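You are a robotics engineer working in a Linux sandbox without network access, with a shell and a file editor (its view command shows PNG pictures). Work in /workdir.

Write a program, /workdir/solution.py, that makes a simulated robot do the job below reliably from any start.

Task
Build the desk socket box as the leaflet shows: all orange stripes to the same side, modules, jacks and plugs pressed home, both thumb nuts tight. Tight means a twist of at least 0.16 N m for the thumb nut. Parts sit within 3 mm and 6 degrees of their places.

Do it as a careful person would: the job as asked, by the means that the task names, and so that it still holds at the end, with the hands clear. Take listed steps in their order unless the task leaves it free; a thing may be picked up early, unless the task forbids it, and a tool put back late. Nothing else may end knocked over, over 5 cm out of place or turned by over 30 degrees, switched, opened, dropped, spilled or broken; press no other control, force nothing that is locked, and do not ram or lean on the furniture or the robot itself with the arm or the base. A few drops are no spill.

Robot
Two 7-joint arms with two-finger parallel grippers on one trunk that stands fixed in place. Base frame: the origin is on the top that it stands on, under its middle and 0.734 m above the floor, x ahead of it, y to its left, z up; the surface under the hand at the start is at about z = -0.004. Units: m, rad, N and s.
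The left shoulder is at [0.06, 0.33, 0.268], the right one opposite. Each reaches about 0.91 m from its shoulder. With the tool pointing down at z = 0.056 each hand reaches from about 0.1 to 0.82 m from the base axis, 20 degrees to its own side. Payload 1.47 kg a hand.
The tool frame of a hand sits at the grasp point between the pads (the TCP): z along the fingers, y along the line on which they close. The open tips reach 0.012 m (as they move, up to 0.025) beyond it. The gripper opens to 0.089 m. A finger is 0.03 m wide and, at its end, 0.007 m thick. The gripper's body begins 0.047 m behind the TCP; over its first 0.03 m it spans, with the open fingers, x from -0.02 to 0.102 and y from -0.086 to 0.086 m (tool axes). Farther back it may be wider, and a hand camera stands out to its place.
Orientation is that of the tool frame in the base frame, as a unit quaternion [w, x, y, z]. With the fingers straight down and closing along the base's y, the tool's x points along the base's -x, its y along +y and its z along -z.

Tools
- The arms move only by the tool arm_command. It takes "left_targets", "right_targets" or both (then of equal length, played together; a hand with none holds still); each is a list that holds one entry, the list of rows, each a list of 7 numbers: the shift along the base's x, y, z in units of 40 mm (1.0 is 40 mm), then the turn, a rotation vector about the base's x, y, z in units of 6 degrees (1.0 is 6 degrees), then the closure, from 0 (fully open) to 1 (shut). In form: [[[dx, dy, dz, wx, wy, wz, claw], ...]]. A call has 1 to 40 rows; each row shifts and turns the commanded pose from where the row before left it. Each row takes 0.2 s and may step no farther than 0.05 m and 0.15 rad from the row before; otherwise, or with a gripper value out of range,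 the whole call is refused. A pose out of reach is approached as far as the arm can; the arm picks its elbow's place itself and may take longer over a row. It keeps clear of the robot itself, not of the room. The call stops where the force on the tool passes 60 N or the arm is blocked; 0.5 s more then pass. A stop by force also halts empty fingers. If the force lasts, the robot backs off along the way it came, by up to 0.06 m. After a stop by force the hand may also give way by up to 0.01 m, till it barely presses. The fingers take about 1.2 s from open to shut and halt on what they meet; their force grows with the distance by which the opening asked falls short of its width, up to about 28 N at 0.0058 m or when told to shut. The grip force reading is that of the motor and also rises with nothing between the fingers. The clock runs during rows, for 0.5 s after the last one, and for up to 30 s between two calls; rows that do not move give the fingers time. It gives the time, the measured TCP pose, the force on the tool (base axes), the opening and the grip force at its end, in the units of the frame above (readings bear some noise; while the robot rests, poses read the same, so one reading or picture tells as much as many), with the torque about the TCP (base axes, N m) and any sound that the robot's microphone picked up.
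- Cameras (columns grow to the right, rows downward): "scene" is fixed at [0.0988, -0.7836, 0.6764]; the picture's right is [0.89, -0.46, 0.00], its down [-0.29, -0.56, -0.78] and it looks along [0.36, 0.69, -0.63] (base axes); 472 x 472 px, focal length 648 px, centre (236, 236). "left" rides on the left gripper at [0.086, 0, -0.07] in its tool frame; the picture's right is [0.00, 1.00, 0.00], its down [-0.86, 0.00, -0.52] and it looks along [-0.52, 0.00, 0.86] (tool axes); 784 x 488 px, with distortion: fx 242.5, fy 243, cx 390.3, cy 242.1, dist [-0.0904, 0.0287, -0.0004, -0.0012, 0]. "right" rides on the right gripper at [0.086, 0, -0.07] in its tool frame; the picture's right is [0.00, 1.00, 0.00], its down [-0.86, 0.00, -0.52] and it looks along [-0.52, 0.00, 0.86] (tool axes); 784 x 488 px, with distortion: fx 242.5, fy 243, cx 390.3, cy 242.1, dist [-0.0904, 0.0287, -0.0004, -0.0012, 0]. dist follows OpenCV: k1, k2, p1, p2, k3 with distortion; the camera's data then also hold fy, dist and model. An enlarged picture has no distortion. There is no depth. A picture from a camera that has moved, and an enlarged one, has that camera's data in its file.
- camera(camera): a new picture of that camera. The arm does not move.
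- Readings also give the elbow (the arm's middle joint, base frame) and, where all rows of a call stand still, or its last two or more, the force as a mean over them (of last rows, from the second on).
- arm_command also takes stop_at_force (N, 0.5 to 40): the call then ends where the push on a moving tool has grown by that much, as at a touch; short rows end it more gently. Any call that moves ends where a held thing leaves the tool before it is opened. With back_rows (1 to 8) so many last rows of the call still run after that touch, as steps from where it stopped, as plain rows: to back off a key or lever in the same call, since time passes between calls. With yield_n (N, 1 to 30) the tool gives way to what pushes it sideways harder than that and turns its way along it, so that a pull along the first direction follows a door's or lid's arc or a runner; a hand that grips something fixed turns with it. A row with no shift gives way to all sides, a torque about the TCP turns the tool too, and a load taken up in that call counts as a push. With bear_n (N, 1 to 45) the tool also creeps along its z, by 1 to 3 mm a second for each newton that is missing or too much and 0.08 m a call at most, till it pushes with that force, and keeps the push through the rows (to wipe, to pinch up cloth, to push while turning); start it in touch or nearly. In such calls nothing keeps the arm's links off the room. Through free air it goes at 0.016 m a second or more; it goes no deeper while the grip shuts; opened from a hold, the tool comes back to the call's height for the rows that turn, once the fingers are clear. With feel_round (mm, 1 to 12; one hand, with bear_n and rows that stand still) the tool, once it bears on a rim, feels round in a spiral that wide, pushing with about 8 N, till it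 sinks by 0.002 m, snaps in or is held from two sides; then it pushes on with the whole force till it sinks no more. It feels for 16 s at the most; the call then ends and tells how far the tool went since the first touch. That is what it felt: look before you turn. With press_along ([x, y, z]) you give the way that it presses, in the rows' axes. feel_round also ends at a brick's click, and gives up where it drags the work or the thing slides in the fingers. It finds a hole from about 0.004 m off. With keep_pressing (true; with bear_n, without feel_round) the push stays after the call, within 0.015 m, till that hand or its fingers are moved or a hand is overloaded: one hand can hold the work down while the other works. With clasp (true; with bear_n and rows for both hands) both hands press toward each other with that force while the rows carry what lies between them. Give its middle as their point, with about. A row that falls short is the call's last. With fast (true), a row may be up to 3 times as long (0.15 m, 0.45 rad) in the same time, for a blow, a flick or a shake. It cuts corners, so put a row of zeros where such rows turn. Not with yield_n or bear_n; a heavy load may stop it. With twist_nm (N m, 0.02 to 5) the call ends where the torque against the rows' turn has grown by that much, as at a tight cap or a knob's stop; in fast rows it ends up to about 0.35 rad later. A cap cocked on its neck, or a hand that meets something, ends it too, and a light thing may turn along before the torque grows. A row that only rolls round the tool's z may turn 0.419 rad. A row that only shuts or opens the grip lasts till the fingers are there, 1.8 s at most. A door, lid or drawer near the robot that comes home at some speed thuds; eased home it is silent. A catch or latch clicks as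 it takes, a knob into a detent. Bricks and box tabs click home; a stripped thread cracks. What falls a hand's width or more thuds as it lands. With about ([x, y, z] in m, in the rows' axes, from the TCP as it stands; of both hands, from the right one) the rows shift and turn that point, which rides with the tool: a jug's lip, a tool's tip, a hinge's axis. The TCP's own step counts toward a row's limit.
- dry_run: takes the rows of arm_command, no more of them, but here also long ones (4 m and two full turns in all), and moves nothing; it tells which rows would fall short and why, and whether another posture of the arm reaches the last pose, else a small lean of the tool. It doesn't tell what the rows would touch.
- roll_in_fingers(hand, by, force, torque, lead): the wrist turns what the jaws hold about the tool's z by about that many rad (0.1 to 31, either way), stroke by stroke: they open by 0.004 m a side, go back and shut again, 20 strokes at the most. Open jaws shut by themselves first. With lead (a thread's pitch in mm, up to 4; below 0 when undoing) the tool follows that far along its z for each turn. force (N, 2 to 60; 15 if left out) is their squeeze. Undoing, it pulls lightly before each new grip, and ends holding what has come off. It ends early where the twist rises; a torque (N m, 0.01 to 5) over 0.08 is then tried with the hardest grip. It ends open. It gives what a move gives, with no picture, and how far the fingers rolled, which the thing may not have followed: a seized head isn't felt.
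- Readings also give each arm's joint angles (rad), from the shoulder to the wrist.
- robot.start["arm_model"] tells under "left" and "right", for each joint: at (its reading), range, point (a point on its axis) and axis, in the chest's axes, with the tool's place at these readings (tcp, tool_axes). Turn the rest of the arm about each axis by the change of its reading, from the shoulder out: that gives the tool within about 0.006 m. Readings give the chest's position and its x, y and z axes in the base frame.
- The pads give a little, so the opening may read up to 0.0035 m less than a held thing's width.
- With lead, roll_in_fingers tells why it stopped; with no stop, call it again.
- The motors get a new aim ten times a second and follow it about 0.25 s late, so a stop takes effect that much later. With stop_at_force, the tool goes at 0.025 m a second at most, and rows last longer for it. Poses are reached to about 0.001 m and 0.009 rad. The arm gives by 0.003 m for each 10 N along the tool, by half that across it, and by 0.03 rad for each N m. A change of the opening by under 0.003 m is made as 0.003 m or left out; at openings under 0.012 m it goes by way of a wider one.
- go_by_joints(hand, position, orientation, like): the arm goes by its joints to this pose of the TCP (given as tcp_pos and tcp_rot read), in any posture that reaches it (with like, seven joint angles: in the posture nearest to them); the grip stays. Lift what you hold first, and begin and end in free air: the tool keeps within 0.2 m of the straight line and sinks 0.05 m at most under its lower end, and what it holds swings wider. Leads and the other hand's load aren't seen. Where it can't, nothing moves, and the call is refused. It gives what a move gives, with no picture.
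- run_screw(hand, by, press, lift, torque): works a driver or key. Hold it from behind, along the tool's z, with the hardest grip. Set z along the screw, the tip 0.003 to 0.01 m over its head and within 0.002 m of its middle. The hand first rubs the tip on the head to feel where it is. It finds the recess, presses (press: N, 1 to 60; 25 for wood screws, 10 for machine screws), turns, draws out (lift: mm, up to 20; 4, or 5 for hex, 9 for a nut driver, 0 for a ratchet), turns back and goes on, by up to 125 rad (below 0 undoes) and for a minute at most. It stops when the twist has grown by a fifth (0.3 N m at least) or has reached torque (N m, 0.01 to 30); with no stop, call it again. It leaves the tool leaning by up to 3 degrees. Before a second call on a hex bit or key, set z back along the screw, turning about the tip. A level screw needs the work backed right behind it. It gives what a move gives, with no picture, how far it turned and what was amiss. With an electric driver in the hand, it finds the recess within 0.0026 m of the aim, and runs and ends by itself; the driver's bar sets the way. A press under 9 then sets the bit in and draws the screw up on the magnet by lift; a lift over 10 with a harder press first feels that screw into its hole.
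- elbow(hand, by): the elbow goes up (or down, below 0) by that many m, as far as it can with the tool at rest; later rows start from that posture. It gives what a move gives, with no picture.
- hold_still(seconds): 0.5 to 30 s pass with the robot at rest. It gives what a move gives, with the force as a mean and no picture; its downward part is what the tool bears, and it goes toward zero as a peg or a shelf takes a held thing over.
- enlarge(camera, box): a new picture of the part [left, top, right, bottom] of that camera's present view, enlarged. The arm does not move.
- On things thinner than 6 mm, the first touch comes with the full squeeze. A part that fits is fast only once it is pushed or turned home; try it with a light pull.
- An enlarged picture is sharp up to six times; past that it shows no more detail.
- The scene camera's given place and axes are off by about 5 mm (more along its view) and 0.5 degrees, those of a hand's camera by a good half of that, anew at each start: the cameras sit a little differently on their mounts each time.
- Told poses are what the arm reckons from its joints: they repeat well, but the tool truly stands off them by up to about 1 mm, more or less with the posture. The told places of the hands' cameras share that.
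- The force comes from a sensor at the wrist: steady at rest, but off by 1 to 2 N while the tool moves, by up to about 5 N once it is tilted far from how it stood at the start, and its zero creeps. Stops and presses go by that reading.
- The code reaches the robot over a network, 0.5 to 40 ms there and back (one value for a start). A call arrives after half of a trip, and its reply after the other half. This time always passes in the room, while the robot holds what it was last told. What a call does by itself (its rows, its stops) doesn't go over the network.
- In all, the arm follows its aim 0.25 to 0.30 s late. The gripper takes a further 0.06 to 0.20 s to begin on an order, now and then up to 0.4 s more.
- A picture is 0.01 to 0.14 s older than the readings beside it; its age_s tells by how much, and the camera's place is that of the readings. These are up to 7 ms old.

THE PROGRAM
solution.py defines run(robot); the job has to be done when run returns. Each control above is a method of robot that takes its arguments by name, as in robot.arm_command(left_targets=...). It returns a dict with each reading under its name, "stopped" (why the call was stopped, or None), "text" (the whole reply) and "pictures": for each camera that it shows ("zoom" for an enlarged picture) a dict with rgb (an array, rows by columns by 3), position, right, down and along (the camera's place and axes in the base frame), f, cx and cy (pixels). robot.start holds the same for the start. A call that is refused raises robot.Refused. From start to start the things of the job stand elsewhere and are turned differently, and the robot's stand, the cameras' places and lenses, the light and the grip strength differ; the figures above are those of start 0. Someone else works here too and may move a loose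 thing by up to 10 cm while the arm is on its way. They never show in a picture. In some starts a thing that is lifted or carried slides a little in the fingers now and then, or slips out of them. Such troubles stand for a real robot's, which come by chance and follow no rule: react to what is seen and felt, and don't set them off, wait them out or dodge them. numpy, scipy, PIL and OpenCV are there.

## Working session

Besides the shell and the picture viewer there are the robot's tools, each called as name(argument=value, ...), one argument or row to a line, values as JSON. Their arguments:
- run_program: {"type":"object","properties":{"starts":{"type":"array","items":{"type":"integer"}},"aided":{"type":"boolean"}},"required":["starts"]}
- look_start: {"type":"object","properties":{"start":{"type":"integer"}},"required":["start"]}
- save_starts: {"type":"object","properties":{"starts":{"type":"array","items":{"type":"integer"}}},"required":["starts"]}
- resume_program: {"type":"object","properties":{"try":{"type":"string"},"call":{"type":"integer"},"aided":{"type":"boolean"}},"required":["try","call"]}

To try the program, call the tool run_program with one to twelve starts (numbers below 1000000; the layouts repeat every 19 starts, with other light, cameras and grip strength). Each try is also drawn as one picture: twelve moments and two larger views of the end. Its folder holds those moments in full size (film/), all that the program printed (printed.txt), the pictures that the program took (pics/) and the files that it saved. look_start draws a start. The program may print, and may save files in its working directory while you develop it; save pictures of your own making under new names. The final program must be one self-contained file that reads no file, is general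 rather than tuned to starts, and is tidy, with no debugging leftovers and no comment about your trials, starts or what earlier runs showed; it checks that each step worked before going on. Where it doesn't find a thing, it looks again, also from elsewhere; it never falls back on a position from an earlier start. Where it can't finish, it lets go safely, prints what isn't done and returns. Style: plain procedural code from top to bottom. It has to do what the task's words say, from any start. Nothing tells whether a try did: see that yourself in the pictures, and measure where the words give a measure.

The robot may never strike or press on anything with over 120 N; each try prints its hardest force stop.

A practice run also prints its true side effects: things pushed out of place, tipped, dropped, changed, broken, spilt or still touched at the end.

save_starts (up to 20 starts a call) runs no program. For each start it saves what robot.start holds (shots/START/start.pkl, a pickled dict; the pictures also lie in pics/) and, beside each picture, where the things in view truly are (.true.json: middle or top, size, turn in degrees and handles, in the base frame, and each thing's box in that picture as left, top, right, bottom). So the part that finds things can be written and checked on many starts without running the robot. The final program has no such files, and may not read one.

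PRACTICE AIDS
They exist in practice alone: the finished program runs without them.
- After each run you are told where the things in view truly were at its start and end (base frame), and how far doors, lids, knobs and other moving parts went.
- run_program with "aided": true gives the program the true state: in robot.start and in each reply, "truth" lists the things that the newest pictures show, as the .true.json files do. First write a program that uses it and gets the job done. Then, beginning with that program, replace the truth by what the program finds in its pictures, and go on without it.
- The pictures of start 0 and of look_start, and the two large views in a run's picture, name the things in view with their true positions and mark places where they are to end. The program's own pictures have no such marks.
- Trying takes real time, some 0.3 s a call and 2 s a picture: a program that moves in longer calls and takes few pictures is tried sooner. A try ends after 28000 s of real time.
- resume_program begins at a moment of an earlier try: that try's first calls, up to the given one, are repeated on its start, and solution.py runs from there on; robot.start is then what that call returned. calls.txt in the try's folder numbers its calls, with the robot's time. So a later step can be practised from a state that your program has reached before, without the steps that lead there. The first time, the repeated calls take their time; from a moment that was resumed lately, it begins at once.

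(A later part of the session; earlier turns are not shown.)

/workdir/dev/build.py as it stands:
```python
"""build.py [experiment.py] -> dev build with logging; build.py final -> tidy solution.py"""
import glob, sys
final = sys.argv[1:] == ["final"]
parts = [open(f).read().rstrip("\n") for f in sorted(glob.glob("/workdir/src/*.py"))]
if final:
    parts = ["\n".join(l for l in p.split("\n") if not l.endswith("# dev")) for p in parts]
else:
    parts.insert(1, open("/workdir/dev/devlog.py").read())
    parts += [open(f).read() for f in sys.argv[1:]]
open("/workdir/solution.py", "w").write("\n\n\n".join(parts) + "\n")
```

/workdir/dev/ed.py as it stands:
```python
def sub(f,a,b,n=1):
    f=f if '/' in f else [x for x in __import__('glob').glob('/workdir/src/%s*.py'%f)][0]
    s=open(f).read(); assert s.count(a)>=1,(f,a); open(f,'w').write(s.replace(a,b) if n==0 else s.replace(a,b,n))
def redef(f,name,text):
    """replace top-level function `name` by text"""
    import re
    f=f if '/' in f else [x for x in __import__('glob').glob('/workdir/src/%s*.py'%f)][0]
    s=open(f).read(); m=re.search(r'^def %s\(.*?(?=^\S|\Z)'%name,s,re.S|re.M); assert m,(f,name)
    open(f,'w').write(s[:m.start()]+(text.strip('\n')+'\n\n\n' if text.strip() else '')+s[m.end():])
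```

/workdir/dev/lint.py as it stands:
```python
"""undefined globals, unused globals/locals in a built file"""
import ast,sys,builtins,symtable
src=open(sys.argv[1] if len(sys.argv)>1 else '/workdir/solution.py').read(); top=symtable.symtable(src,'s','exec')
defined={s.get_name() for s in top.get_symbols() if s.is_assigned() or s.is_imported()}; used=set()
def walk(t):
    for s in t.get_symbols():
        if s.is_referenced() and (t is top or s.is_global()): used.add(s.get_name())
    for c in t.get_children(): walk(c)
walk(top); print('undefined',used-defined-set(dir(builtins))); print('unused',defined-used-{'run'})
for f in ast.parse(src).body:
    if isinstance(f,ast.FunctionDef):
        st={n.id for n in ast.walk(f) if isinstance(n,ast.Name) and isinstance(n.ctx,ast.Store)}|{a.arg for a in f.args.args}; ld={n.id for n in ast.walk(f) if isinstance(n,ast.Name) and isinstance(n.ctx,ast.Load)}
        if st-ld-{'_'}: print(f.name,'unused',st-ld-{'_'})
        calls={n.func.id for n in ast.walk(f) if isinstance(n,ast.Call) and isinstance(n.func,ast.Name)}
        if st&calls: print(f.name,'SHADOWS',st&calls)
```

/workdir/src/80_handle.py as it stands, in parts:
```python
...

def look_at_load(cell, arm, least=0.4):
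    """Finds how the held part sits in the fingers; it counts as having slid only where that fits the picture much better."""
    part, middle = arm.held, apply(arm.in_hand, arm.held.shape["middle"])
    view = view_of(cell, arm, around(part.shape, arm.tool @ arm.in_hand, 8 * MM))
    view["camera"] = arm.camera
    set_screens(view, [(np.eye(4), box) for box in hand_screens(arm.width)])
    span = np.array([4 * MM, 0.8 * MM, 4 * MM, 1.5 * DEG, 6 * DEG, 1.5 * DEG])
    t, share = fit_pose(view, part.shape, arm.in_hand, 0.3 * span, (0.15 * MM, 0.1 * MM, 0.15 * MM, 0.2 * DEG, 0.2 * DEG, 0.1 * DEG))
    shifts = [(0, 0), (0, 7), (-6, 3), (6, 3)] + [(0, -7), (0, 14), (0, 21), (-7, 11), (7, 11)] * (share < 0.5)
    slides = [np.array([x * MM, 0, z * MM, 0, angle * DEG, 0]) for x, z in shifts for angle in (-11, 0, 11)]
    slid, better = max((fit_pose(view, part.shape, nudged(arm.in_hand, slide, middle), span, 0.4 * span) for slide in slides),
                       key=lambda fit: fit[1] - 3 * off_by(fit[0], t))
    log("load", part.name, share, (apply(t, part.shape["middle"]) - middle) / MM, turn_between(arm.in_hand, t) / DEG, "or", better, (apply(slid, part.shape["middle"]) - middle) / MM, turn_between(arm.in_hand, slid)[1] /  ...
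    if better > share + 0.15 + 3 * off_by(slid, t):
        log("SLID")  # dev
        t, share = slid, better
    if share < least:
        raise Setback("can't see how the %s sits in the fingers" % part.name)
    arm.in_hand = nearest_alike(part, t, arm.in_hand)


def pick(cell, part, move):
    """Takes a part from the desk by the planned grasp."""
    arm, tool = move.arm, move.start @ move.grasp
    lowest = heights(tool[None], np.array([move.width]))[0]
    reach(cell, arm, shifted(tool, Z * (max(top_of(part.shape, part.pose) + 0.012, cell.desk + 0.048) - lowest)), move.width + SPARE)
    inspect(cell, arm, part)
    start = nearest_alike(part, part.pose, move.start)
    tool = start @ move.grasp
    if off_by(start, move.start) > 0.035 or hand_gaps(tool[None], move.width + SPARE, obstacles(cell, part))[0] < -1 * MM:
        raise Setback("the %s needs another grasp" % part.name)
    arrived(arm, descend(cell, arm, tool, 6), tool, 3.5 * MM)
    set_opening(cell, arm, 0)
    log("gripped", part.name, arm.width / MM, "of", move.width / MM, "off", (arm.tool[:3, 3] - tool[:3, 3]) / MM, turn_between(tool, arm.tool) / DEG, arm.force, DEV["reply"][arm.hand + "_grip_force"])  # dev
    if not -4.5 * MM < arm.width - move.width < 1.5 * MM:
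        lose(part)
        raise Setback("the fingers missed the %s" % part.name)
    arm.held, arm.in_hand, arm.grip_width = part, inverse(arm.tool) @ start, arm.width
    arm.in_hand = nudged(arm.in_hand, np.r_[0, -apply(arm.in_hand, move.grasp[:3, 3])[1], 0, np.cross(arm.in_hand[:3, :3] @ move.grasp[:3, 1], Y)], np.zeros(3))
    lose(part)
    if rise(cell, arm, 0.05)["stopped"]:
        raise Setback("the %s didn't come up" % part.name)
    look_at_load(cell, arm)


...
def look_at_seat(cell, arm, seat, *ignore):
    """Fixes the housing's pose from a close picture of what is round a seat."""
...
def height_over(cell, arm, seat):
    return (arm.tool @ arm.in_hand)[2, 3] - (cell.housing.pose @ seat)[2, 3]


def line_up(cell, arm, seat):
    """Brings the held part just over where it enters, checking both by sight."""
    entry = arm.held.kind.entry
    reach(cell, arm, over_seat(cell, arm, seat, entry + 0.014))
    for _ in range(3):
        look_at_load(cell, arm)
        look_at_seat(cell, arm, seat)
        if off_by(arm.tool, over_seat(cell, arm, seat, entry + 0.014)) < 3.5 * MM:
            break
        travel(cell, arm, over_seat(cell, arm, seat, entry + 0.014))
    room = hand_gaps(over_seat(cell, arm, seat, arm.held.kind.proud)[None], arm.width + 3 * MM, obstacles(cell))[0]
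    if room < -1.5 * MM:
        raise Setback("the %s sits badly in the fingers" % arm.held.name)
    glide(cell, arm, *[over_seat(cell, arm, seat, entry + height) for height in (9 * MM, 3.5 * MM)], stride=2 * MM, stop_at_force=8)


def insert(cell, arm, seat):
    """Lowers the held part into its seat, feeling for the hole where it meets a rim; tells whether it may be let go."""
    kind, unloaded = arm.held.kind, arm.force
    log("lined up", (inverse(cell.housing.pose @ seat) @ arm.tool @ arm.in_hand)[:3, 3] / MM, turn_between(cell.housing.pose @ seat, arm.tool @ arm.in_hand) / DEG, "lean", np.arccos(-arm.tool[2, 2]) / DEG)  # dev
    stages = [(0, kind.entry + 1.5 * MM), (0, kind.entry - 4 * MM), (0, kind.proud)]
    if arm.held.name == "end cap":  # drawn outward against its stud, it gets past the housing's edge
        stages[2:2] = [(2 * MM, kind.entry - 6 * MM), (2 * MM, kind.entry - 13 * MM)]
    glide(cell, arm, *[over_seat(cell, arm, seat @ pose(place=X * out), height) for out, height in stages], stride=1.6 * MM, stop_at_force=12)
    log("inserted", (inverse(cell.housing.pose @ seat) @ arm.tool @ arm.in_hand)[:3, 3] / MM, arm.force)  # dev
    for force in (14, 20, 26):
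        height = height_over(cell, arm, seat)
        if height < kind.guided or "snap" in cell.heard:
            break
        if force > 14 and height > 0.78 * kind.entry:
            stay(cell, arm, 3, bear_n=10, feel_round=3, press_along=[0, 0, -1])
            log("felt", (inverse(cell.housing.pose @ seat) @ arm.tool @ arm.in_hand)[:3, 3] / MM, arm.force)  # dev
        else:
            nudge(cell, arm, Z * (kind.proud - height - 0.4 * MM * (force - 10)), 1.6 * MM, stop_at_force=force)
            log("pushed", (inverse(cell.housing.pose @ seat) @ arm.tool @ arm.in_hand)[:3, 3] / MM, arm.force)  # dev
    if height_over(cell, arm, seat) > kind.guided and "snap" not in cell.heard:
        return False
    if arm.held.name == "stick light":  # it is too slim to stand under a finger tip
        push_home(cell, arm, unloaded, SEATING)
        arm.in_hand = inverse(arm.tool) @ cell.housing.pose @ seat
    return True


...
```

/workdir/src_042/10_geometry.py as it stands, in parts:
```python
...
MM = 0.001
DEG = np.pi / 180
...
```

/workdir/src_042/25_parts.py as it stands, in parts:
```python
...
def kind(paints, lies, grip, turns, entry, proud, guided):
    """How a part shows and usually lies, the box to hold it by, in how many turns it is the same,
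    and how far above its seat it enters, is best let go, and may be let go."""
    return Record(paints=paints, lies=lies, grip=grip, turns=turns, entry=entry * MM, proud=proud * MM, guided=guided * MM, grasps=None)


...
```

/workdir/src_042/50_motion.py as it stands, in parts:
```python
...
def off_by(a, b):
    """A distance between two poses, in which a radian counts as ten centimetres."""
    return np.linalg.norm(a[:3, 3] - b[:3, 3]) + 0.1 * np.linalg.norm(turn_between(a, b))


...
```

View /workdir/v/a.png

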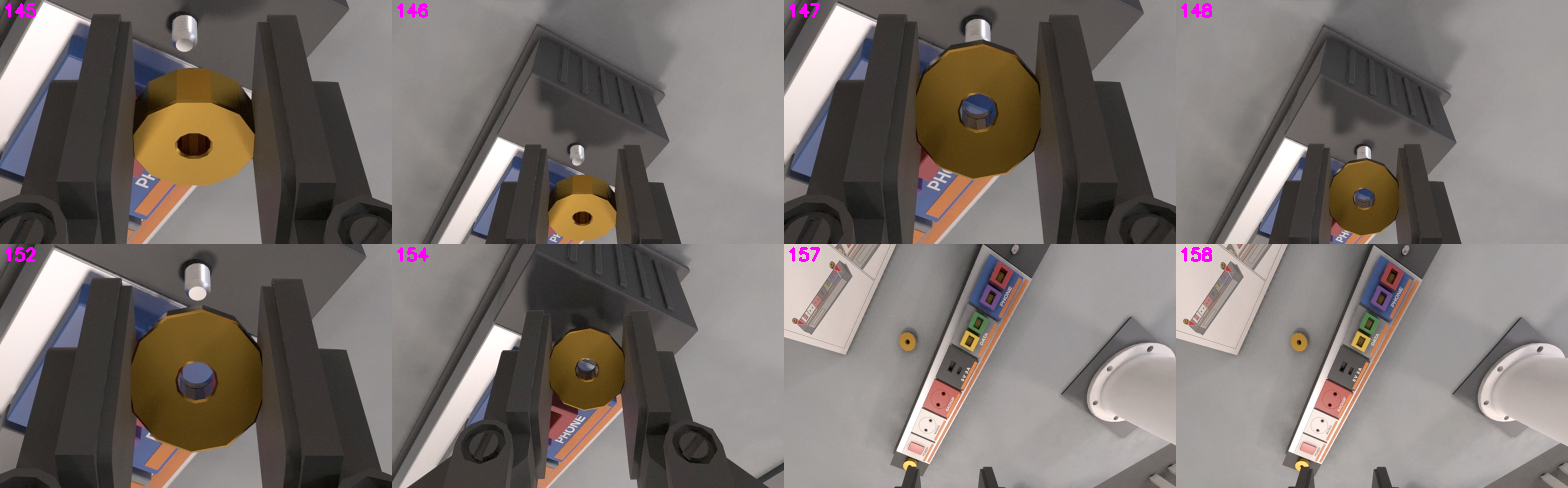

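```bash
cd /workdir; dev/T 042_start46 660 690 260 all | head -30; echo ...; dev/T 042_start46 1120 1150 260 all | head -30
```

```text
661.2 plan purple jack 1.16 direct 1.16 here 0.37 there 0.72
665.1 travel left 2 level 0.3 planned [-1.08 -0.474 0. 2.284 0. 1.331 0.49] off 0.0242
670.8 travel right 3 level 0.1 planned [1.042 0.666 0. 1.473 -0.001 1.002 -0.16] off 0.026
671.6 long stand 0.0 {p88}
671.6 check purple jack 0.83
671.6 blob white [428. 440.] white socket module 0.00
671.6 blob black [656. 84.] None 0.0
671.6 inspect purple jack -> purple jack 0.89 0.89 0.89 [-0.09 0.27 0.40] [0.11 0.22 0.00] {p89}
676.2 SETBACK the right arm didn't arrive: None
677.2 STATE setback purple jack call 412
678.8 ===== purple jack
678.8 plan purple jack 1.52 direct 1.52 here 0.37 there 0.72
683.1 travel right 3 level 0.315 planned [-1.081 -0.475 0. 2.242 0. 1.374 0.49] off 0.0234
687.0 travel left 2 level 0.1002 planned [0.352 -0.214 0. 2.678 0.019 0.679 -1.606] off 0.0068
688.3 long stand 0.0 {p90}
688.3 check purple jack 0.79
688.3 blob white [732. 408.] None 0.0
688.3 blob white [428. 484.] charger 0.00
688.3 blob white [136. 404.] charger 0.00
688.3 inspect purple jack -> purple jack 0.78 0.78 0.78 [-0.01 -0.04 0.11] [-0.11 -0.07 0.16] {p91}
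...
1120.4 tightened True 0.24
1121.6 seat seen 0.60 [0.16 -0.41 0.08] 0.01 {p138}
1126.1 STATE done thumb nut call 658
1127.6 ===== thumb nut
1127.6 plan thumb nut 9.76 direct inf here 3.39 there 2.28
1134.2 travel left 2 level 0.3 planned [-1.08 -0.474 0. 2.284 0. 1.331 1.014] off 0.0243
1135.9 travel right 2 level 0.1201 planned [-0.253 -0.476 0. 2.856 -0.099 1.453 -0.108] off 0.0055
1137.2 >> right hand out of reach, approached as far as the arm can: row 1 (row 1: the arm would meet the robot's body; short by 0.02 m and 0.0 rad)
1137.2 SETBACK the right arm didn't arrive: None
1138.2 STATE setback thumb nut call 664
1139.8 ===== thumb nut
1139.8 plan thumb nut 11.80 direct inf here 5.44 there 2.28
1144.5 long stand 0.0 {p139}
1144.5 check thumb nut 0.81
1144.5 blob white [672. 484.] charger 0.04
1144.5 blob white [176. 376.] None 0.0
1144.5 blob white [244. 124.] None 0.0
1144.5 inspect thumb nut -> thumb nut 0.81 0.81 0.81 [0.99 -0.63 0.30] [0.31 0.24 0.17] {p140}
1150.0 gripped thumb nut 24.8 of 24.2 off [-0.28 0.36 0.68] [-0.14 -0.11 0.44] [-0.2 0.1 0.8] 27.7
```

```bash
cd /workdir; dev/T 042_start55 1295 1335 200 all | head -30; echo ...; dev/T 042_start70 1395 1440 200 all | head -30; echo ...; dev/T 042_start69 1385 1425 200 | head -30
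```

```text
1301.7 gripped charger 36.0 of 36.0 off [0.48 0.78 -0.08] [0.13 0.01 -0.00] [-0.4 -0.1 -1.] 27.9
1303.1 load charger 0.77 [-0.00 0.04 -0.00] [-0.00 -0.08 -0.00] or 0.73 [-1.44 -0.1 0.99] 3.76 {p140}
1304.1 refused right from [0.106 -0.129 0.103] [1.513 -0.492 0.038 2.868 -0.215 1.07 2.7] to [0.362 -0.446 0.149] [-0.554 -0.255 0. 2.544 0.35 1.056 -2.284] Refused: it found no way there; nothing mov
1309.1 travel right 2 level 0.149 planned [-0.554 -0.255 0. 2.544 0.35 1.056 -2.284] off 1.5023
1310.1 load charger 0.73 [0.01 0.03 -0.15] [-0.11 -0.03 0.06] or 0.78 [-1.26 -0.24 1.04] 4.05 {p141}
1314.7 >> stopped in row 15 TOUCH {p142}
1314.7 put down charger -0.07 [-0.7 0.8 -0.6]
1317.1 plan charger 4.81 direct 4.81 here 0.26 there 0.12
1317.1 SETBACK found no clear way for the right arm
1320.6 STATE setback charger call 834
1322.2 ===== charger
1322.2 plan charger 6.35 direct 6.35 here 0.26 there 0.12
1327.8 travel right 2 level 0.1119 planned [-0.886 0.439 0. 2.139 0.679 1.657 -2.776] off 0.0042
1328.6 check charger 0.67 {p143}
1328.6 inspect charger -> charger 0.89 0.89 0.89 [0.04 -0.46 0.79] [0.74 0.31 0.23] {p144}
1334.0 gripped charger 36.0 of 36.0 off [-0.31 0.33 0.29] [-0.15 0.18 -0.19] [-0.6 0.3 -0.7] 27.6
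...
1398.4 travel right 2 level 0.1034 planned [1.6 -0.574 0. 2.923 -0.254 1.083 2.598] off 0.073
1399.7 check charger 0.87 {p144}
1399.7 blob black [384. 200.] None 0.0
1399.7 inspect charger -> charger 0.93 0.93 0.93 [-0.42 -0.39 -0.11] [-0.46 0.64 0.64] {p145}
1405.3 gripped charger 36.0 of 36.0 off [-0.23 0.38 -0.65] [0.03 0.30 -0.06] [0.2 -0.8 1.1] 28.1
1406.7 load charger 0.86 [0.28 -0.04 0.11] [0.06 -0.22 0.] or 0.78 [0.14 -0.02 0.47] 0.28 {p146}
1407.9 refused right from [0.099 -0.139 0.138] [1.546 -0.681 0.061 2.875 -0.192 1.213 2.527] to [0.362 -0.445 0.108] [-0.54 -0.164 0. 2.591 0.385 0.925 -2.341] Refused: it found no way there; nothing 
1412.9 travel right 2 level 0.1079 planned [-0.54 -0.164 0. 2.591 0.385 0.925 -2.341] off 1.4912
1413.7 load charger 0.88 [0.00 0.00 -0.00] [-0.03 -0.07 0.00] or 0.90 [-0.05 0.01 0.23] 0.72 {p147}
1418.2 >> stopped in row 15 TOUCH {p148}
1418.2 put down charger 0.03 [1.1 0.3 0.1]
1420.5 plan charger 4.81 direct 4.81 here 0.25 there 0.12
1420.5 SETBACK found no clear way for the right arm
1423.7 STATE setback charger call 857
1425.3 ===== charger
1425.3 plan charger 5.75 direct 5.75 here 0.25 there 0.12
1430.8 travel right 2 level 0.3 planned [-1.081 -0.475 0. 2.285 0. 1.331 -2.128] off 0.0596
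1435.9 travel left 3 level 0.0917 planned [1.162 1.01 0. 1.164 0.942 0.388 1.918] off 0.005
1438.0 check charger 0.62 {p149}
1438.0 blob black [392. 212.] data module 0.03
1438.0 inspect charger -> charger 0.72 0.72 0.72 [-0.22 1.16 0.31] [0.11 -0.39 -0.19] {p150}
...
1385.9 >> stopped in row 6 TOUCH
1385.9 press touch [-0.18 -0.06 0.62] [-0.5 -0.7 0.3]
1388.0 ===== adaptor
1388.0 plan adaptor 11.99 direct inf here 3.59 there 0.09
1397.2 inspect adaptor -> adaptor 0.90 0.90 0.90 [-0.36 -0.01 0.52] [-0.11 0.22 0.03] {p144,145}
1403.2 gripped adaptor 50.4 of 69.0 off [2.19 0.88 5.14] [-0.21 -0.45 -0.05] [-1.9 0. 9.8] 26.9
1403.2 SETBACK the fingers missed the adaptor
1407.1 ===== adaptor
1407.1 search ['adaptor'] [0.439 -0.195 0.013]
1410.0 on top adaptor 0.04 0.09 True {p146}
1410.0 on top adaptor 0.04 0.09 True
1410.0 on top adaptor 0.05 0.15 False
1410.0 on top adaptor 0.05 0.15 False
1410.0 on top adaptor 0.05 0.16 False
1410.0 on top adaptor 0.05 0.16 False
1410.0 plan adaptor 12.15 direct inf here 4.05 there 0.09
1419.8 inspect adaptor -> adaptor 0.76 0.76 0.76 [0.19 0.07 0.62] [-0.34 0.36 -0.14] {p147,148}
```

```bash
cd /workdir; cat > /tmp/e.py <<'EOF'
exec(open('/workdir/dev/ed.py').read())
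sub('80','''def look_at_load(cell, arm, least=0.4):
    """Finds how the held part sits in the fingers; it counts as having slid only where that fits the picture much better."""''',
'''def look_at_load(cell, arm, trust=0.15, least=0.4):
    """Finds how the held part sits in the fingers; it counts as having slid only where that fits the picture better by the trust in the hold."""''')
sub('80','''    slides = [np.array([x * MM, 0, z * MM, 0, angle * DEG, 0]) for x, z in shifts for angle in (-11, 0, 11)]''',
'''    angles = [-11, 0, 11] + [-33, -22, 22, 33] * (share < 0.5)
    slides = [np.array([x * MM, 0, z * MM, 0, angle * DEG, 0]) for x, z in shifts for angle in angles]''')
sub('80','if better > share + 0.15 + 3 * off_by(slid, t):','if better > share + trust + 3 * off_by(slid, t):')
sub('80','def line_up(cell, arm, seat):','def line_up(cell, arm, seat, trust):')
sub('80','''        look_at_load(cell, arm)
        look_at_seat(cell, arm, seat)''','''        look_at_load(cell, arm, trust)
        look_at_seat(cell, arm, seat)''')
sub('90','''    for _ in range(3):
        line_up(cell, arm, part.seat)''','''    for trust in (0.15, 0, 0):
        line_up(cell, arm, part.seat, trust)''')
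sub('80','''    for force in (14, 20, 26):
        height = height_over(cell, arm, seat)
        if height < kind.guided or "snap" in cell.heard:
            break
        if force > 14 and height > 0.78 * kind.entry:
''','''    for force, rim in ((14, np.inf), (20, 0.78 * kind.entry), (26, kind.entry - 11 * MM)):
        height = height_over(cell, arm, seat)
        if height < kind.guided or "snap" in cell.heard:
            break
        if height > rim:
''')
EOF
python3 /tmp/e.py; grep -n "look_at_load" src/*.py; python3 dev/build.py dev/e_run.py; python3 dev/lint.py
```

```text
src/80_handle.py:63:def look_at_load(cell, arm, trust=0.15, least=0.4):
src/80_handle.py:106:    look_at_load(cell, arm)
src/80_handle.py:121:    look_at_load(cell, arm, least=0)
src/80_handle.py:176:        look_at_load(cell, arm, trust)
undefined set()
unused {'on_stud', 'jack_shape'}
```

run_program(
  starts=[82,83,84,85,86,87,88,89,91,92,93,94],
)

```text
start 82: the program ran to its end; ended at 1461 s after 912 calls; force stops 1, the hardest at 60 N; side effects: none; picture: runs/043_start82/film.png
truly, at the start (base frame, m): socket housing middle [0.296, -0.101, 0.02], turned 83.0 degrees; end cap middle [0.534, -0.407, 0.013], turned 4.0 degrees; end cap middle [0.303, -0.362, 0.013], turned 33.0 degrees; switch module middle [0.32, 0.28, 0.011], turned -5.0 degrees; socket module middle [0.3, 0.348, 0.009], turned 83.0 degrees; socket module middle [0.395, 0.18, 0.009], turned 141.0 degrees; charging module middle [0.404, 0.004, 0.009], turned 60.0 degrees; data module middle [0.629, 0.207, 0.009], turned -121.0 degrees; phone module middle [0.472, 0.097, 0.009], turned -80.0 degrees; network jack middle [0.195, 0.185, 0.002], turned -91.0 degrees; network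 jack middle [0.482, 0.229, 0.002], turned 98.0 degrees; network jack middle [0.168, -0.018, 0.002], turned 79.0 degrees; network jack middle [0.161, 0.078, 0.002], turned 57.0 degrees; tablet charger middle [0.208, -0.403, 0.006], turned 94.0 degrees; power adaptor middle [0.432, -0.096, 0.008], turned -58.0 degrees; stick light middle [0.394, -0.423, 0.032], turned -100.0 degrees
truly, at the end (base frame, m): socket housing middle [0.313, -0.079, 0.02], turned 89.0 degrees; end cap middle [0.316, 0.087, 0.019], turned 89.0 degrees; end cap middle [0.311, -0.245, 0.019], turned -91.0 degrees; switch module middle [0.311, -0.199, 0.033], turned 89.0 degrees; socket module middle [0.312, -0.151, 0.032], turned 89.0 degrees; socket module middle [0.313, -0.103, 0.032], turned 89.0 degrees; charging module middle [0.313, -0.055, 0.032], turned 89.0 degrees; data module middle [0.314, -0.007, 0.032], turned 89.0 degrees; phone module middle [0.315, 0.041, 0.032], turned 89.0 degrees; network jack middle [0.312, -0.018, 0.045], turned -91.0 degrees; network jack middle [0.312, 0.003, 0.045], turned -91.0 degrees; network jack middle [0.313, 0.03, 0.045], turned -91.0 degrees; network jack middle [0.313, 0.051, 0.045], turned -91.0 degrees; tablet charger middle [0.31, -0.151, 0.059], turned -91.0 degrees; power adaptor middle [0.311, -0.103, 0.063], turned -91.0 degrees; stick light middle [0.306, -0.055, 0.061], turned -91.0 degrees
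The socket box is built.

start 83: the program ran to its end; ended at 1754 s after 1034 calls; force stops 0; side effects: none; picture: runs/043_start83/film.png
truly, at the start (base frame, m): socket housing middle [0.265, -0.114, 0.019], turned -96.0 degrees; end cap middle [0.227, -0.369, 0.012], turned -34.0 degrees; end cap middle [0.107, -0.12, 0.012], turned 166.0 degrees; switch module middle [0.499, 0.305, 0.01], turned -25.0 degrees; socket module middle [0.405, 0.024, 0.008], turned -52.0 degrees; socket module middle [0.104, -0.009, 0.008], turned -12.0 degrees; charging module middle [0.37, 0.219, 0.008], turned 110.0 degrees; data module middle [0.513, 0.154, 0.008], turned 6.0 degrees; phone module middle [0.237, 0.254, 0.008], turned 115.0 degrees; network jack middle [0.452, 0.126, 0.001], turned 7.0 degrees; network jack middle [0.155, -0.167, 0.001], turned -46.0 degrees; network jack middle [0.399, -0.102, 0.001], turned -130.0 degrees; network jack middle [0.397, -0.159, 0.001], turned 154.0 degrees; tablet charger middle [0.342, -0.275, 0.005], turned -80.0 degrees; power adaptor middle [0.237, -0.585, 0.007], turned -115.0 degrees; stick light middle [0.322, -0.494, 0.031], turned -105.0 degrees
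truly, at the end (base frame, m): socket housing middle [0.292, -0.015, 0.019], turned -90.0 degrees; end cap middle [0.291, -0.181, 0.018], turned -91.0 degrees; end cap middle [0.292, 0.152, 0.018], turned 89.0 degrees; switch module middle [0.292, 0.105, 0.032], turned -90.0 degrees; socket module middle [0.292, 0.057, 0.031], turned -90.0 degrees; socket module middle [0.292, 0.009, 0.031], turned -90.0 degrees; charging module middle [0.291, -0.039, 0.031], turned -90.0 degrees; data module middle [0.291, -0.087, 0.031], turned -90.0 degrees; phone module middle [0.291, -0.135, 0.031], turned -90.0 degrees; network jack middle [0.293, -0.076, 0.044], turned 91.0 degrees; network jack middle [0.293, -0.097, 0.044], turned -90.0 degrees; network jack middle [0.293, -0.124, 0.044], turned 90.0 degrees; network jack middle [0.293, -0.145, 0.044], turned 88.0 degrees; tablet charger middle [0.294, 0.058, 0.058], turned -90.0 degrees; power adaptor middle [0.294, 0.009, 0.062], turned 90.0 degrees; stick light middle [0.299, -0.039, 0.06], turned 90.0 degrees
At the switch module: the switch module isn't where it was
At the end cap: the end cap needs another grasp
The socket box is built.

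start 84: the program ran to its end; ended at 1614 s after 995 calls; force stops 0; side effects: none; picture: runs/043_start84/film.png
truly, at the start (base frame, m): socket housing middle [0.305, -0.117, 0.025], turned -79.0 degrees; end cap middle [0.237, -0.334, 0.018], turned 51.0 degrees; end cap middle [0.642, -0.427, 0.018], turned 9.0 degrees; switch module middle [0.238, 0.125, 0.015], turned -78.0 degrees; socket module middle [0.463, 0.16, 0.014], turned -100.0 degrees; socket module middle [0.185, 0.235, 0.014], turned 28.0 degrees; charging module middle [0.457, 0.306, 0.014], turned -62.0 degrees; data module middle [0.347, 0.348, 0.014], turned -148.0 degrees; phone module middle [0.134, 0.05, 0.014], turned 7.0 degrees; network jack middle [0.415, -0.013, 0.006], turned 133.0 degrees; network jack middle [0.343, 0.102, 0.006], turned -54.0 degrees; network jack middle [0.315, 0.201, 0.006], turned 0.0 degrees; network jack middle [0.402, -0.215, 0.006], turned 144.0 degrees; tablet charger middle [0.339, -0.43, 0.011], turned 175.0 degrees; power adaptor middle [0.403, -0.567, 0.013], turned 80.0 degrees; stick light middle [0.493, -0.488, 0.036], turned -80.0 degrees
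truly, at the end (base frame, m): socket housing middle [0.302, -0.118, 0.025], turned -80.0 degrees; end cap middle [0.332, -0.282, 0.024], turned -79.0 degrees; end cap middle [0.272, 0.045, 0.024], turned 101.0 degrees; switch module middle [0.28, 0.0, 0.037], turned -80.0 degrees; socket module middle [0.289, -0.048, 0.036], turned -80.0 degrees; socket module middle [0.298, -0.095, 0.036], turned -80.0 degrees; charging module middle [0.306, -0.142, 0.036], turned -80.0 degrees; data module middle [0.315, -0.189, 0.036], turned -80.0 degrees; phone module middle [0.323, -0.236, 0.036], turned -80.0 degrees; network jack middle [0.315, -0.179, 0.049], turned 100.0 degrees; network jack middle [0.319, -0.199, 0.049], turned -80.0 degrees; network jack middle [0.323, -0.226, 0.049], turned 100.0 degrees; network jack middle [0.327, -0.246, 0.049], turned 100.0 degrees; tablet charger middle [0.291, -0.048, 0.063], turned -80.0 degrees; power adaptor middle [0.3, -0.095, 0.067], turned -80.0 degrees; stick light middle [0.314, -0.14, 0.066], turned 101.0 degrees
At the end cap: the end cap slipped out of the fingers
At the end cap: can't find the end cap
At the thumb nut: the right arm didn't arrive: None
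At the thumb nut: the right arm didn't arrive: None
The socket box is built.

start 85: the program ran to its end; ended at 1910 s after 1099 calls; force stops 0; side effects: none; picture: runs/043_start85/film.png
truly, at the start (base frame, m): socket housing middle [0.279, -0.079, 0.02], turned -89.0 degrees; end cap middle [0.237, -0.359, 0.013], turned -140.0 degrees; end cap middle [0.278, -0.549, 0.013], turned -165.0 degrees; switch module middle [0.413, 0.166, 0.01], turned 99.0 degrees; socket module middle [0.331, 0.191, 0.009], turned 152.0 degrees; socket module middle [0.429, 0.063, 0.009], turned 7.0 degrees; charging module middle [0.442, 0.272, 0.009], turned 20.0 degrees; data module middle [0.293, 0.319, 0.009], turned -82.0 degrees; phone module middle [0.186, 0.116, 0.009], turned -154.0 degrees; network jack middle [0.152, -0.113, 0.001], turned 166.0 degrees; network jack middle [0.416, 0.342, 0.001], turned 119.0 degrees; network jack middle [0.519, -0.359, 0.001], turned -73.0 degrees; network jack middle [0.36, 0.033, 0.001], turned -21.0 degrees; tablet charger middle [0.089, -0.124, 0.006], turned 25.0 degrees; power adaptor middle [0.381, -0.066, 0.008], turned -139.0 degrees; stick light middle [0.403, -0.433, 0.031], turned -99.0 degrees
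truly, at the end (base frame, m): socket housing middle [0.295, -0.097, 0.02], turned -84.0 degrees; end cap middle [0.278, 0.068, 0.019], turned 96.0 degrees; end cap middle [0.313, -0.263, 0.019], turned -84.0 degrees; switch module middle [0.283, 0.022, 0.032], turned -84.0 degrees; socket module middle [0.288, -0.026, 0.031], turned -84.0 degrees; socket module middle [0.293, -0.073, 0.031], turned -84.0 degrees; charging module middle [0.298, -0.121, 0.031], turned -84.0 degrees; data module middle [0.303, -0.169, 0.031], turned -84.0 degrees; phone module middle [0.308, -0.217, 0.031], turned -84.0 degrees; network jack middle [0.304, -0.158, 0.044], turned 96.0 degrees; network jack middle [0.306, -0.179, 0.044], turned 96.0 degrees; network jack middle [0.309, -0.206, 0.044], turned -85.0 degrees; network jack middle [0.311, -0.227, 0.044], turned -84.0 degrees; tablet charger middle [0.29, -0.026, 0.058], turned -84.0 degrees; power adaptor middle [0.295, -0.073, 0.062], turned -84.0 degrees; stick light middle [0.306, -0.12, 0.06], turned -84.0 degrees
At the switch module: can't find the switch module
The socket box is built.

start 86: the program ran to its end; ended at 1689 s after 1052 calls; force stops 0; side effects: none; picture: runs/043_start86/film.png
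truly, at the start (base frame, m): socket housing middle [0.34, -0.217, 0.022], turned 89.0 degrees; end cap middle [0.146, -0.431, 0.015], turned -150.0 degrees; end cap middle [0.234, -0.655, 0.015], turned -157.0 degrees; switch module middle [0.251, 0.021, 0.013], turned -13.0 degrees; socket module middle [0.49, 0.211, 0.011], turned -114.0 degrees; socket module middle [0.437, 0.106, 0.011], turned -69.0 degrees; charging module middle [0.368, 0.121, 0.011], turned -88.0 degrees; data module middle [0.444, 0.003, 0.011], turned -108.0 degrees; phone module middle [0.121, 0.045, 0.011], turned 101.0 degrees; network jack middle [0.258, -0.232, 0.003], turned -33.0 degrees; network jack middle [0.424, -0.27, 0.003], turned 40.0 degrees; network jack middle [0.572, -0.482, 0.003], turned -158.0 degrees; network jack middle [0.466, -0.317, 0.003], turned 84.0 degrees; tablet charger middle [0.353, -0.536, 0.008], turned 77.0 degrees; power adaptor middle [0.423, -0.654, 0.01], turned 102.0 degrees; stick light middle [0.439, -0.569, 0.034], turned -92.0 degrees
truly, at the end (base frame, m): socket housing middle [0.334, -0.228, 0.022], turned 90.0 degrees; end cap middle [0.335, -0.394, 0.021], turned -89.0 degrees; end cap middle [0.333, -0.061, 0.021], turned 91.0 degrees; switch module middle [0.334, -0.348, 0.035], turned 90.0 degrees; socket module middle [0.334, -0.3, 0.033], turned 90.0 degrees; socket module middle [0.334, -0.252, 0.033], turned 90.0 degrees; charging module middle [0.334, -0.204, 0.033], turned 90.0 degrees; data module middle [0.334, -0.156, 0.033], turned 90.0 degrees; phone module middle [0.333, -0.108, 0.033], turned 90.0 degrees; network jack middle [0.332, -0.166, 0.046], turned 90.0 degrees; network jack middle [0.332, -0.145, 0.046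], turned 90.0 degrees; network jack middle [0.332, -0.118, 0.046], turned 90.0 degrees; network jack middle [0.331, -0.097, 0.046], turned 90.0 degrees; tablet charger middle [0.332, -0.3, 0.061], turned -90.0 degrees; power adaptor middle [0.332, -0.252, 0.065], turned -90.0 degrees; stick light middle [0.326, -0.203, 0.063], turned 90.0 degrees
At the adaptor: the adaptor isn't what it seemed
The socket box is built.

start 87: the program ran to its end; ended at 1550 s after 968 calls; force stops 0; side effects: none; picture: runs/043_start87/film.png
truly, at the start (base frame, m): socket housing middle [0.305, -0.181, 0.025], turned 94.0 degrees; end cap middle [0.376, -0.133, 0.018], turned 1.0 degrees; end cap middle [0.272, -0.535, 0.018], turned 85.0 degrees; switch module middle [0.326, 0.067, 0.016], turned 94.0 degrees; socket module middle [0.096, 0.032, 0.014], turned 12.0 degrees; socket module middle [0.514, 0.348, 0.014], turned -153.0 degrees; charging module middle [0.502, 0.228, 0.014], turned 86.0 degrees; data module middle [0.405, 0.077, 0.014], turned -135.0 degrees; phone module middle [0.085, 0.173, 0.014], turned -81.0 degrees; network jack middle [0.437, -0.157, 0.006], turned 30.0 degrees; network jack middle [0.166, -0.13, 0.006], turned -105.0 degrees; network jack middle [0.184, 0.06, 0.006], turned 77.0 degrees; network jack middle [0.178, -0.294, 0.006], turned -119.0 degrees; tablet charger middle [0.319, -0.454, 0.011], turned -89.0 degrees; power adaptor middle [0.408, -0.239, 0.013], turned 32.0 degrees; stick light middle [0.439, -0.534, 0.037], turned -85.0 degrees
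truly, at the end (base frame, m): socket housing middle [0.303, -0.181, 0.025], turned 93.0 degrees; end cap middle [0.293, -0.014, 0.024], turned 93.0 degrees; end cap middle [0.313, -0.347, 0.024], turned -88.0 degrees; switch module middle [0.31, -0.301, 0.038], turned 93.0 degrees; socket module middle [0.307, -0.253, 0.036], turned 93.0 degrees; socket module middle [0.304, -0.205, 0.036], turned 93.0 degrees; charging module middle [0.302, -0.157, 0.036], turned 93.0 degrees; data module middle [0.299, -0.109, 0.036], turned 93.0 degrees; phone module middle [0.296, -0.061, 0.036], turned 93.0 degrees; network jack middle [0.297, -0.119, 0.049], turned 93.0 degrees; network jack middle [0.296, -0.098, 0.049], turned 93.0 degrees; network jack middle [0.295, -0.072, 0.049], turned -87.0 degrees; network jack middle [0.294, -0.051, 0.049], turned -87.0 degrees; tablet charger middle [0.305, -0.253, 0.064], turned -87.0 degrees; power adaptor middle [0.302, -0.205, 0.068], turned -87.0 degrees; stick light middle [0.294, -0.157, 0.066], turned 93.0 degrees
At the yellow jack: the yellow jack slipped out of the fingers
At the green jack: the green jack slipped out of the fingers
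At the green jack: the green jack needs another grasp
At the charger: the charger slipped out of the fingers
The socket box is built.

start 88: the program ran to its end; ended at 1593 s after 953 calls; force stops 2, the hardest at 60 N; side effects: none; picture: runs/043_start88/film.png
truly, at the start (base frame, m): socket housing middle [0.285, -0.006, 0.025], turned -73.0 degrees; end cap middle [0.351, -0.249, 0.018], turned 34.0 degrees; end cap middle [0.385, -0.374, 0.018], turned -139.0 degrees; switch module middle [0.411, 0.367, 0.016], turned 142.0 degrees; socket module middle [0.167, 0.517, 0.014], turned 53.0 degrees; socket module middle [0.187, 0.262, 0.014], turned -63.0 degrees; charging module middle [0.103, -0.022, 0.014], turned 158.0 degrees; data module middle [0.333, 0.356, 0.014], turned 39.0 degrees; phone module middle [0.397, 0.489, 0.014], turned -167.0 degrees; network jack middle [0.139, 0.147, 0.007], turned 124.0 degrees; network jack middle [0.347, 0.144, 0.007], turned 8.0 degrees; network jack middle [0.187, -0.082, 0.007], turned -86.0 degrees; network jack middle [0.266, 0.219, 0.007], turned -101.0 degrees; tablet charger middle [0.178, 0.013, 0.011], turned 97.0 degrees; power adaptor middle [0.483, -0.191, 0.013], turned -179.0 degrees; stick light middle [0.467, -0.333, 0.037], turned -75.0 degrees
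truly, at the end (base frame, m): socket housing middle [0.286, 0.0, 0.025], turned -73.0 degrees; end cap middle [0.236, 0.158, 0.024], turned 106.0 degrees; end cap middle [0.335, -0.159, 0.024], turned -74.0 degrees; switch module middle [0.25, 0.114, 0.038], turned -73.0 degrees; socket module middle [0.264, 0.068, 0.037], turned -72.0 degrees; socket module middle [0.279, 0.022, 0.037], turned -73.0 degrees; charging module middle [0.293, -0.023, 0.037], turned -72.0 degrees; data module middle [0.307, -0.069, 0.037], turned -73.0 degrees; phone module middle [0.322, -0.115, 0.037], turned -73.0 degrees; network jack middle [0.306, -0.059, 0.05], turned -73.0 degrees; network jack middle [0.312, -0.079, 0.05], turned 107.0 degrees; network jack middle [0.32, -0.104, 0.05], turned -72.0 degrees; network jack middle [0.327, -0.124, 0.05], turned -73.0 degrees; tablet charger middle [0.266, 0.069, 0.064], turned -72.0 degrees; power adaptor middle [0.281, 0.023, 0.069], turned 107.0 degrees; stick light middle [0.301, -0.021, 0.066], turned -72.0 degrees
At the purple jack: the purple jack isn't where it was
At the adaptor: found no way to carry the adaptor
The socket box is built.

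start 89: the program ran to its end; ended at 1161 s after 591 calls; force stops 0; side effects: none; picture: runs/043_start89/film.png
truly, at the start (base frame, m): socket housing middle [0.321, -0.001, 0.023], turned -85.0 degrees; end cap middle [0.306, -0.243, 0.016], turned 166.0 degrees; end cap middle [0.44, -0.457, 0.016], turned -90.0 degrees; switch module middle [0.128, 0.108, 0.014], turned -37.0 degrees; socket module middle [0.43, 0.35, 0.012], turned -137.0 degrees; socket module middle [0.248, 0.316, 0.012], turned 53.0 degrees; charging module middle [0.567, 0.342, 0.012], turned 116.0 degrees; data module middle [0.33, 0.388, 0.012], turned 171.0 degrees; phone module middle [0.246, 0.468, 0.012], turned 158.0 degrees; network jack middle [0.215, 0.246, 0.004], turned -69.0 degrees; network jack middle [0.315, 0.285, 0.004], turned -165.0 degrees; network jack middle [0.166, 0.031, 0.004], turned -133.0 degrees; network jack middle [0.36, 0.24, 0.004], turned -70.0 degrees; tablet charger middle [0.101, -0.141, 0.009], turned 42.0 degrees; power adaptor middle [0.399, -0.122, 0.014], turned -24.0 degrees; stick light middle [0.463, -0.36, 0.035], turned -80.0 degrees
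truly, at the end (base frame, m): socket housing middle [0.321, -0.001, 0.023], turned -85.0 degrees; end cap middle [0.333, -0.418, 0.016], turned 126.0 degrees; switch module middle [0.311, 0.119, 0.036], turned -85.0 degrees; socket module middle [0.315, 0.071, 0.034], turned -85.0 degrees; socket module middle [0.319, 0.023, 0.034], turned -85.0 degrees; charging module middle [0.323, -0.025, 0.034], turned -85.0 degrees; data module middle [0.326, -0.067, 0.051], turned -2.0 degrees; phone module middle [0.331, -0.121, 0.034], turned -85.0 degrees; network jack middle [0.215, 0.246, 0.004], turned -69.0 degrees; network jack middle [0.315, 0.285, 0.004], turned -165.0 degrees; network jack middle [0.166, 0.031, 0.004], turned -133.0 degrees; network jack middle [0.36, 0.24, 0.004], turned -70.0 degrees; tablet charger middle [0.101, -0.141, 0.009], turned 42.0 degrees; power adaptor middle [0.455, -0.097, 0.011], turned -161.0 degrees; stick light middle [0.463, -0.36, 0.035], turned -80.0 degrees; thumb nut middle [0.195, -0.189, 0.003], turned 145.0 degrees
At the white socket module: the white socket module slipped out of the fingers
At the data module: the data module slipped out of the fingers
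At the data module: the data module isn't what it seemed
At the data module: the data module isn't what it seemed
At the phone module: the data module isn't where it was
At the data module: can't find the data module
At the data module: the data module isn't where it was
At the data module: found no way to carry the data module
At the data module: the data module isn't what it seemed
At the data module: found no way to carry the data module
At the data module: the data module isn't where it was
At the data module: can't find the data module
Not done: data module, yellow jack, green jack, purple jack, red jack, end cap, end cap, thumb nut, thumb nut, charger, adaptor, stick light

start 91: the program ran to its end; ended at 1504 s after 937 calls; force stops 0; side effects: none; picture: runs/043_start91/film.png
truly, at the start (base frame, m): socket housing middle [0.354, -0.03, 0.021], turned 102.0 degrees; end cap middle [0.362, -0.341, 0.014], turned -162.0 degrees; end cap middle [0.554, -0.332, 0.014], turned 18.0 degrees; switch module middle [0.429, 0.494, 0.012], turned 172.0 degrees; socket module middle [0.359, 0.293, 0.01], turned -157.0 degrees; socket module middle [0.441, 0.0, 0.01], turned 119.0 degrees; charging module middle [0.445, 0.111, 0.01], turned -66.0 degrees; data module middle [0.541, 0.286, 0.01], turned 59.0 degrees; phone module middle [0.227, 0.327, 0.01], turned 86.0 degrees; network jack middle [0.359, 0.221, 0.003], turned 30.0 degrees; network jack middle [0.153, 0.195, 0.003], turned 101.0 degrees; network jack middle [0.492, -0.064, 0.003], turned 46.0 degrees; network jack middle [0.481, 0.223, 0.003], turned 139.0 degrees; tablet charger middle [0.199, -0.309, 0.007], turned -19.0 degrees; power adaptor middle [0.261, -0.514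, 0.009], turned 25.0 degrees; stick light middle [0.489, -0.381, 0.033], turned -83.0 degrees
truly, at the end (base frame, m): socket housing middle [0.362, -0.037, 0.021], turned 101.0 degrees; end cap middle [0.394, -0.201, 0.02], turned -80.0 degrees; end cap middle [0.331, 0.127, 0.02], turned 101.0 degrees; switch module middle [0.385, -0.155, 0.034], turned 101.0 degrees; socket module middle [0.376, -0.108, 0.032], turned 101.0 degrees; socket module middle [0.367, -0.061, 0.032], turned 101.0 degrees; charging module middle [0.358, -0.013, 0.032], turned 101.0 degrees; data module middle [0.349, 0.034, 0.032], turned 101.0 degrees; phone module middle [0.339, 0.081, 0.032], turned 101.0 degrees; network jack middle [0.349, 0.023, 0.045], turned 101.0 degrees; network jack middle [0.345, 0.044, 0.045], turned 101.0 degrees; network jack middle [0.339, 0.07, 0.045], turned -79.0 degrees; network jack middle [0.335, 0.091, 0.046], turned 101.0 degrees; power adaptor middle [0.365, -0.061, 0.064], turned 101.0 degrees; stick light middle [0.35, -0.015, 0.062], turned -79.0 degrees; thumb nut middle [0.393, -0.193, 0.047], turned -96.0 degrees
At the switch module: the switch module isn't where it was
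At the end cap: the end cap needs another grasp
At the end cap: the end cap slipped out of the fingers
At the thumb nut: the thumb nut slipped out of the fingers
The socket box is built.

start 92: the program ran to its end; ended at 1693 s after 1046 calls; force stops 2, the hardest at 60 N; side effects: none; picture: runs/043_start92/film.png
truly, at the start (base frame, m): socket housing middle [0.315, -0.078, 0.026], turned -75.0 degrees; end cap middle [0.399, -0.468, 0.019], turned -53.0 degrees; end cap middle [0.368, -0.372, 0.019], turned -30.0 degrees; switch module middle [0.391, 0.407, 0.017], turned -44.0 degrees; socket module middle [0.484, 0.208, 0.015], turned 82.0 degrees; socket module middle [0.105, -0.073, 0.015], turned -143.0 degrees; charging module middle [0.394, 0.075, 0.015], turned -64.0 degrees; data module middle [0.159, 0.138, 0.015], turned 69.0 degrees; phone module middle [0.176, -0.017, 0.015], turned -16.0 degrees; network jack middle [0.14, -0.254, 0.007], turned -47.0 degrees; network jack middle [0.237, 0.241, 0.007], turned 162.0 degrees; network jack middle [0.422, -0.151, 0.007], turned 165.0 degrees; network jack middle [0.349, 0.245, 0.007], turned -24.0 degrees; tablet charger middle [0.175, -0.139, 0.012], turned 102.0 degrees; power adaptor middle [0.304, -0.555, 0.014], turned 71.0 degrees; stick light middle [0.493, -0.405, 0.038], turned -77.0 degrees
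truly, at the end (base frame, m): socket housing middle [0.306, -0.079, 0.026], turned -78.0 degrees; end cap middle [0.341, -0.241, 0.025], turned -78.0 degrees; end cap middle [0.271, 0.084, 0.025], turned 102.0 degrees; switch module middle [0.28, 0.038, 0.039], turned -78.0 degrees; socket module middle [0.29, -0.009, 0.037], turned -78.0 degrees; socket module middle [0.301, -0.056, 0.037], turned -78.0 degrees; charging module middle [0.311, -0.103, 0.037], turned -78.0 degrees; data module middle [0.321, -0.15, 0.037], turned -78.0 degrees; phone module middle [0.332, -0.196, 0.037], turned -78.0 degrees; network jack middle [0.321, -0.139, 0.05], turned -77.0 degrees; network jack middle [0.326, -0.159, 0.05], turned -78.0 degrees; network jack middle [0.331, -0.186, 0.05], turned 102.0 degrees; network jack middle [0.336, -0.206, 0.05], turned -78.0 degrees; tablet charger middle [0.292, -0.009, 0.065], turned -78.0 degrees; power adaptor middle [0.303, -0.056, 0.069], turned -78.0 degrees; stick light middle [0.318, -0.101, 0.067], turned -77.0 degrees
At the thumb nut: the nut isn't on its stud
At the thumb nut: the thumb nut didn't go in
The socket box is built.

start 93: the program ran to its end; ended at 1595 s after 963 calls; force stops 1, the hardest at 60 N; side effects: none; picture: runs/043_start93/film.png
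truly, at the start (base frame, m): socket housing middle [0.299, 0.056, 0.019], turned -102.0 degrees; end cap middle [0.205, 0.187, 0.012], turned -103.0 degrees; end cap middle [0.26, -0.191, 0.012], turned -113.0 degrees; switch module middle [0.494, 0.351, 0.009], turned -108.0 degrees; socket module middle [0.115, 0.179, 0.008], turned 141.0 degrees; socket module middle [0.399, 0.369, 0.008], turned -24.0 degrees; charging module middle [0.192, 0.419, 0.008], turned -87.0 degrees; data module middle [0.457, 0.478, 0.008], turned 61.0 degrees; phone module middle [0.438, 0.2, 0.008], turned -8.0 degrees; network jack middle [0.382, 0.291, 0.0], turned -127.0 degrees; network jack middle [0.348, 0.394, 0.0], turned -63.0 degrees; network jack middle [0.384, -0.085, 0.0], turned 8.0 degrees; network jack middle [0.569, 0.27, 0.0], turned 166.0 degrees; tablet charger middle [0.117, -0.147, 0.005], turned -149.0 degrees; power adaptor middle [0.413, -0.344, 0.007], turned -176.0 degrees; stick light middle [0.315, -0.302, 0.03], turned -104.0 degrees
truly, at the end (base frame, m): socket housing middle [0.293, 0.056, 0.019], turned -101.0 degrees; end cap middle [0.324, 0.219, 0.018], turned 79.0 degrees; end cap middle [0.261, -0.107, 0.018], turned -101.0 degrees; switch module middle [0.315, 0.174, 0.031], turned -101.0 degrees; socket module middle [0.306, 0.127, 0.03], turned -101.0 degrees; socket module middle [0.297, 0.08, 0.03], turned -101.0 degrees; charging module middle [0.288, 0.033, 0.03], turned -101.0 degrees; data module middle [0.279, -0.014, 0.03], turned -101.0 degrees; phone module middle [0.27, -0.062, 0.03], turned -101.0 degrees; network jack middle [0.283, -0.005, 0.043], turned -101.0 degrees; network jack middle [0.279, -0.025, 0.043],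 turned 80.0 degrees; network jack middle [0.274, -0.052, 0.043], turned -101.0 degrees; network jack middle [0.27, -0.072, 0.043], turned -101.0 degrees; tablet charger middle [0.308, 0.126, 0.057], turned -101.0 degrees; power adaptor middle [0.299, 0.08, 0.062], turned -101.0 degrees; stick light middle [0.296, 0.031, 0.06], turned 79.0 degrees
At the white socket module: the white socket module isn't where it was
The socket box is built.

start 94: the program ran to its end; ended at 1625 s after 993 calls; force stops 0; side effects: none; picture: runs/043_start94/film.png
truly, at the start (base frame, m): socket housing middle [0.357, -0.16, 0.022], turned -87.0 degrees; end cap middle [0.265, -0.466, 0.015], turned -25.0 degrees; end cap middle [0.258, -0.242, 0.015], turned -68.0 degrees; switch module middle [0.344, 0.243, 0.012], turned 17.0 degrees; socket module middle [0.483, -0.094, 0.011], turned 57.0 degrees; socket module middle [0.301, 0.157, 0.011], turned -76.0 degrees; charging module middle [0.243, 0.242, 0.011], turned 165.0 degrees; data module middle [0.436, 0.407, 0.011], turned 58.0 degrees; phone module middle [0.138, 0.078, 0.011], turned -168.0 degrees; network jack middle [0.462, 0.1, 0.003], turned 110.0 degrees; network jack middle [0.48, 0.214, 0.003], turned 87.0 degrees; network jack middle [0.466, -0.002, 0.003], turned 171.0 degrees; network jack middle [0.225, -0.107, 0.003], turned -150.0 degrees; tablet charger middle [0.662, -0.398, 0.008], turned -133.0 degrees; power adaptor middle [0.453, -0.174, 0.01], turned 16.0 degrees; stick light middle [0.501, -0.466, 0.033], turned -83.0 degrees
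truly, at the end (base frame, m): socket housing middle [0.354, -0.162, 0.022], turned -87.0 degrees; end cap middle [0.362, -0.329, 0.021], turned -87.0 degrees; end cap middle [0.347, 0.003, 0.021], turned 93.0 degrees; switch module middle [0.349, -0.043, 0.034], turned -87.0 degrees; socket module middle [0.351, -0.091, 0.033], turned -87.0 degrees; socket module middle [0.353, -0.138, 0.033], turned -87.0 degrees; charging module middle [0.355, -0.186, 0.033], turned -87.0 degrees; data module middle [0.357, -0.234, 0.033], turned -87.0 degrees; phone module middle [0.359, -0.282, 0.033], turned -87.0 degrees; network jack middle [0.359, -0.224, 0.046], turned 93.0 degrees; network jack middle [0.36, -0.245, 0.046], turned 92.0 degrees; network jack middle [0.361, -0.272, 0.046], turned -87.0 degrees; network jack middle [0.362, -0.293, 0.046], turned 92.0 degrees; tablet charger middle [0.353, -0.091, 0.06], turned -87.0 degrees; power adaptor middle [0.355, -0.139, 0.065], turned 93.0 degrees; stick light middle [0.363, -0.186, 0.063], turned -88.0 degrees
At the white socket module: the white socket module isn't where it was
At the yellow jack: the yellow jack slipped out of the fingers
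The socket box is built.
```

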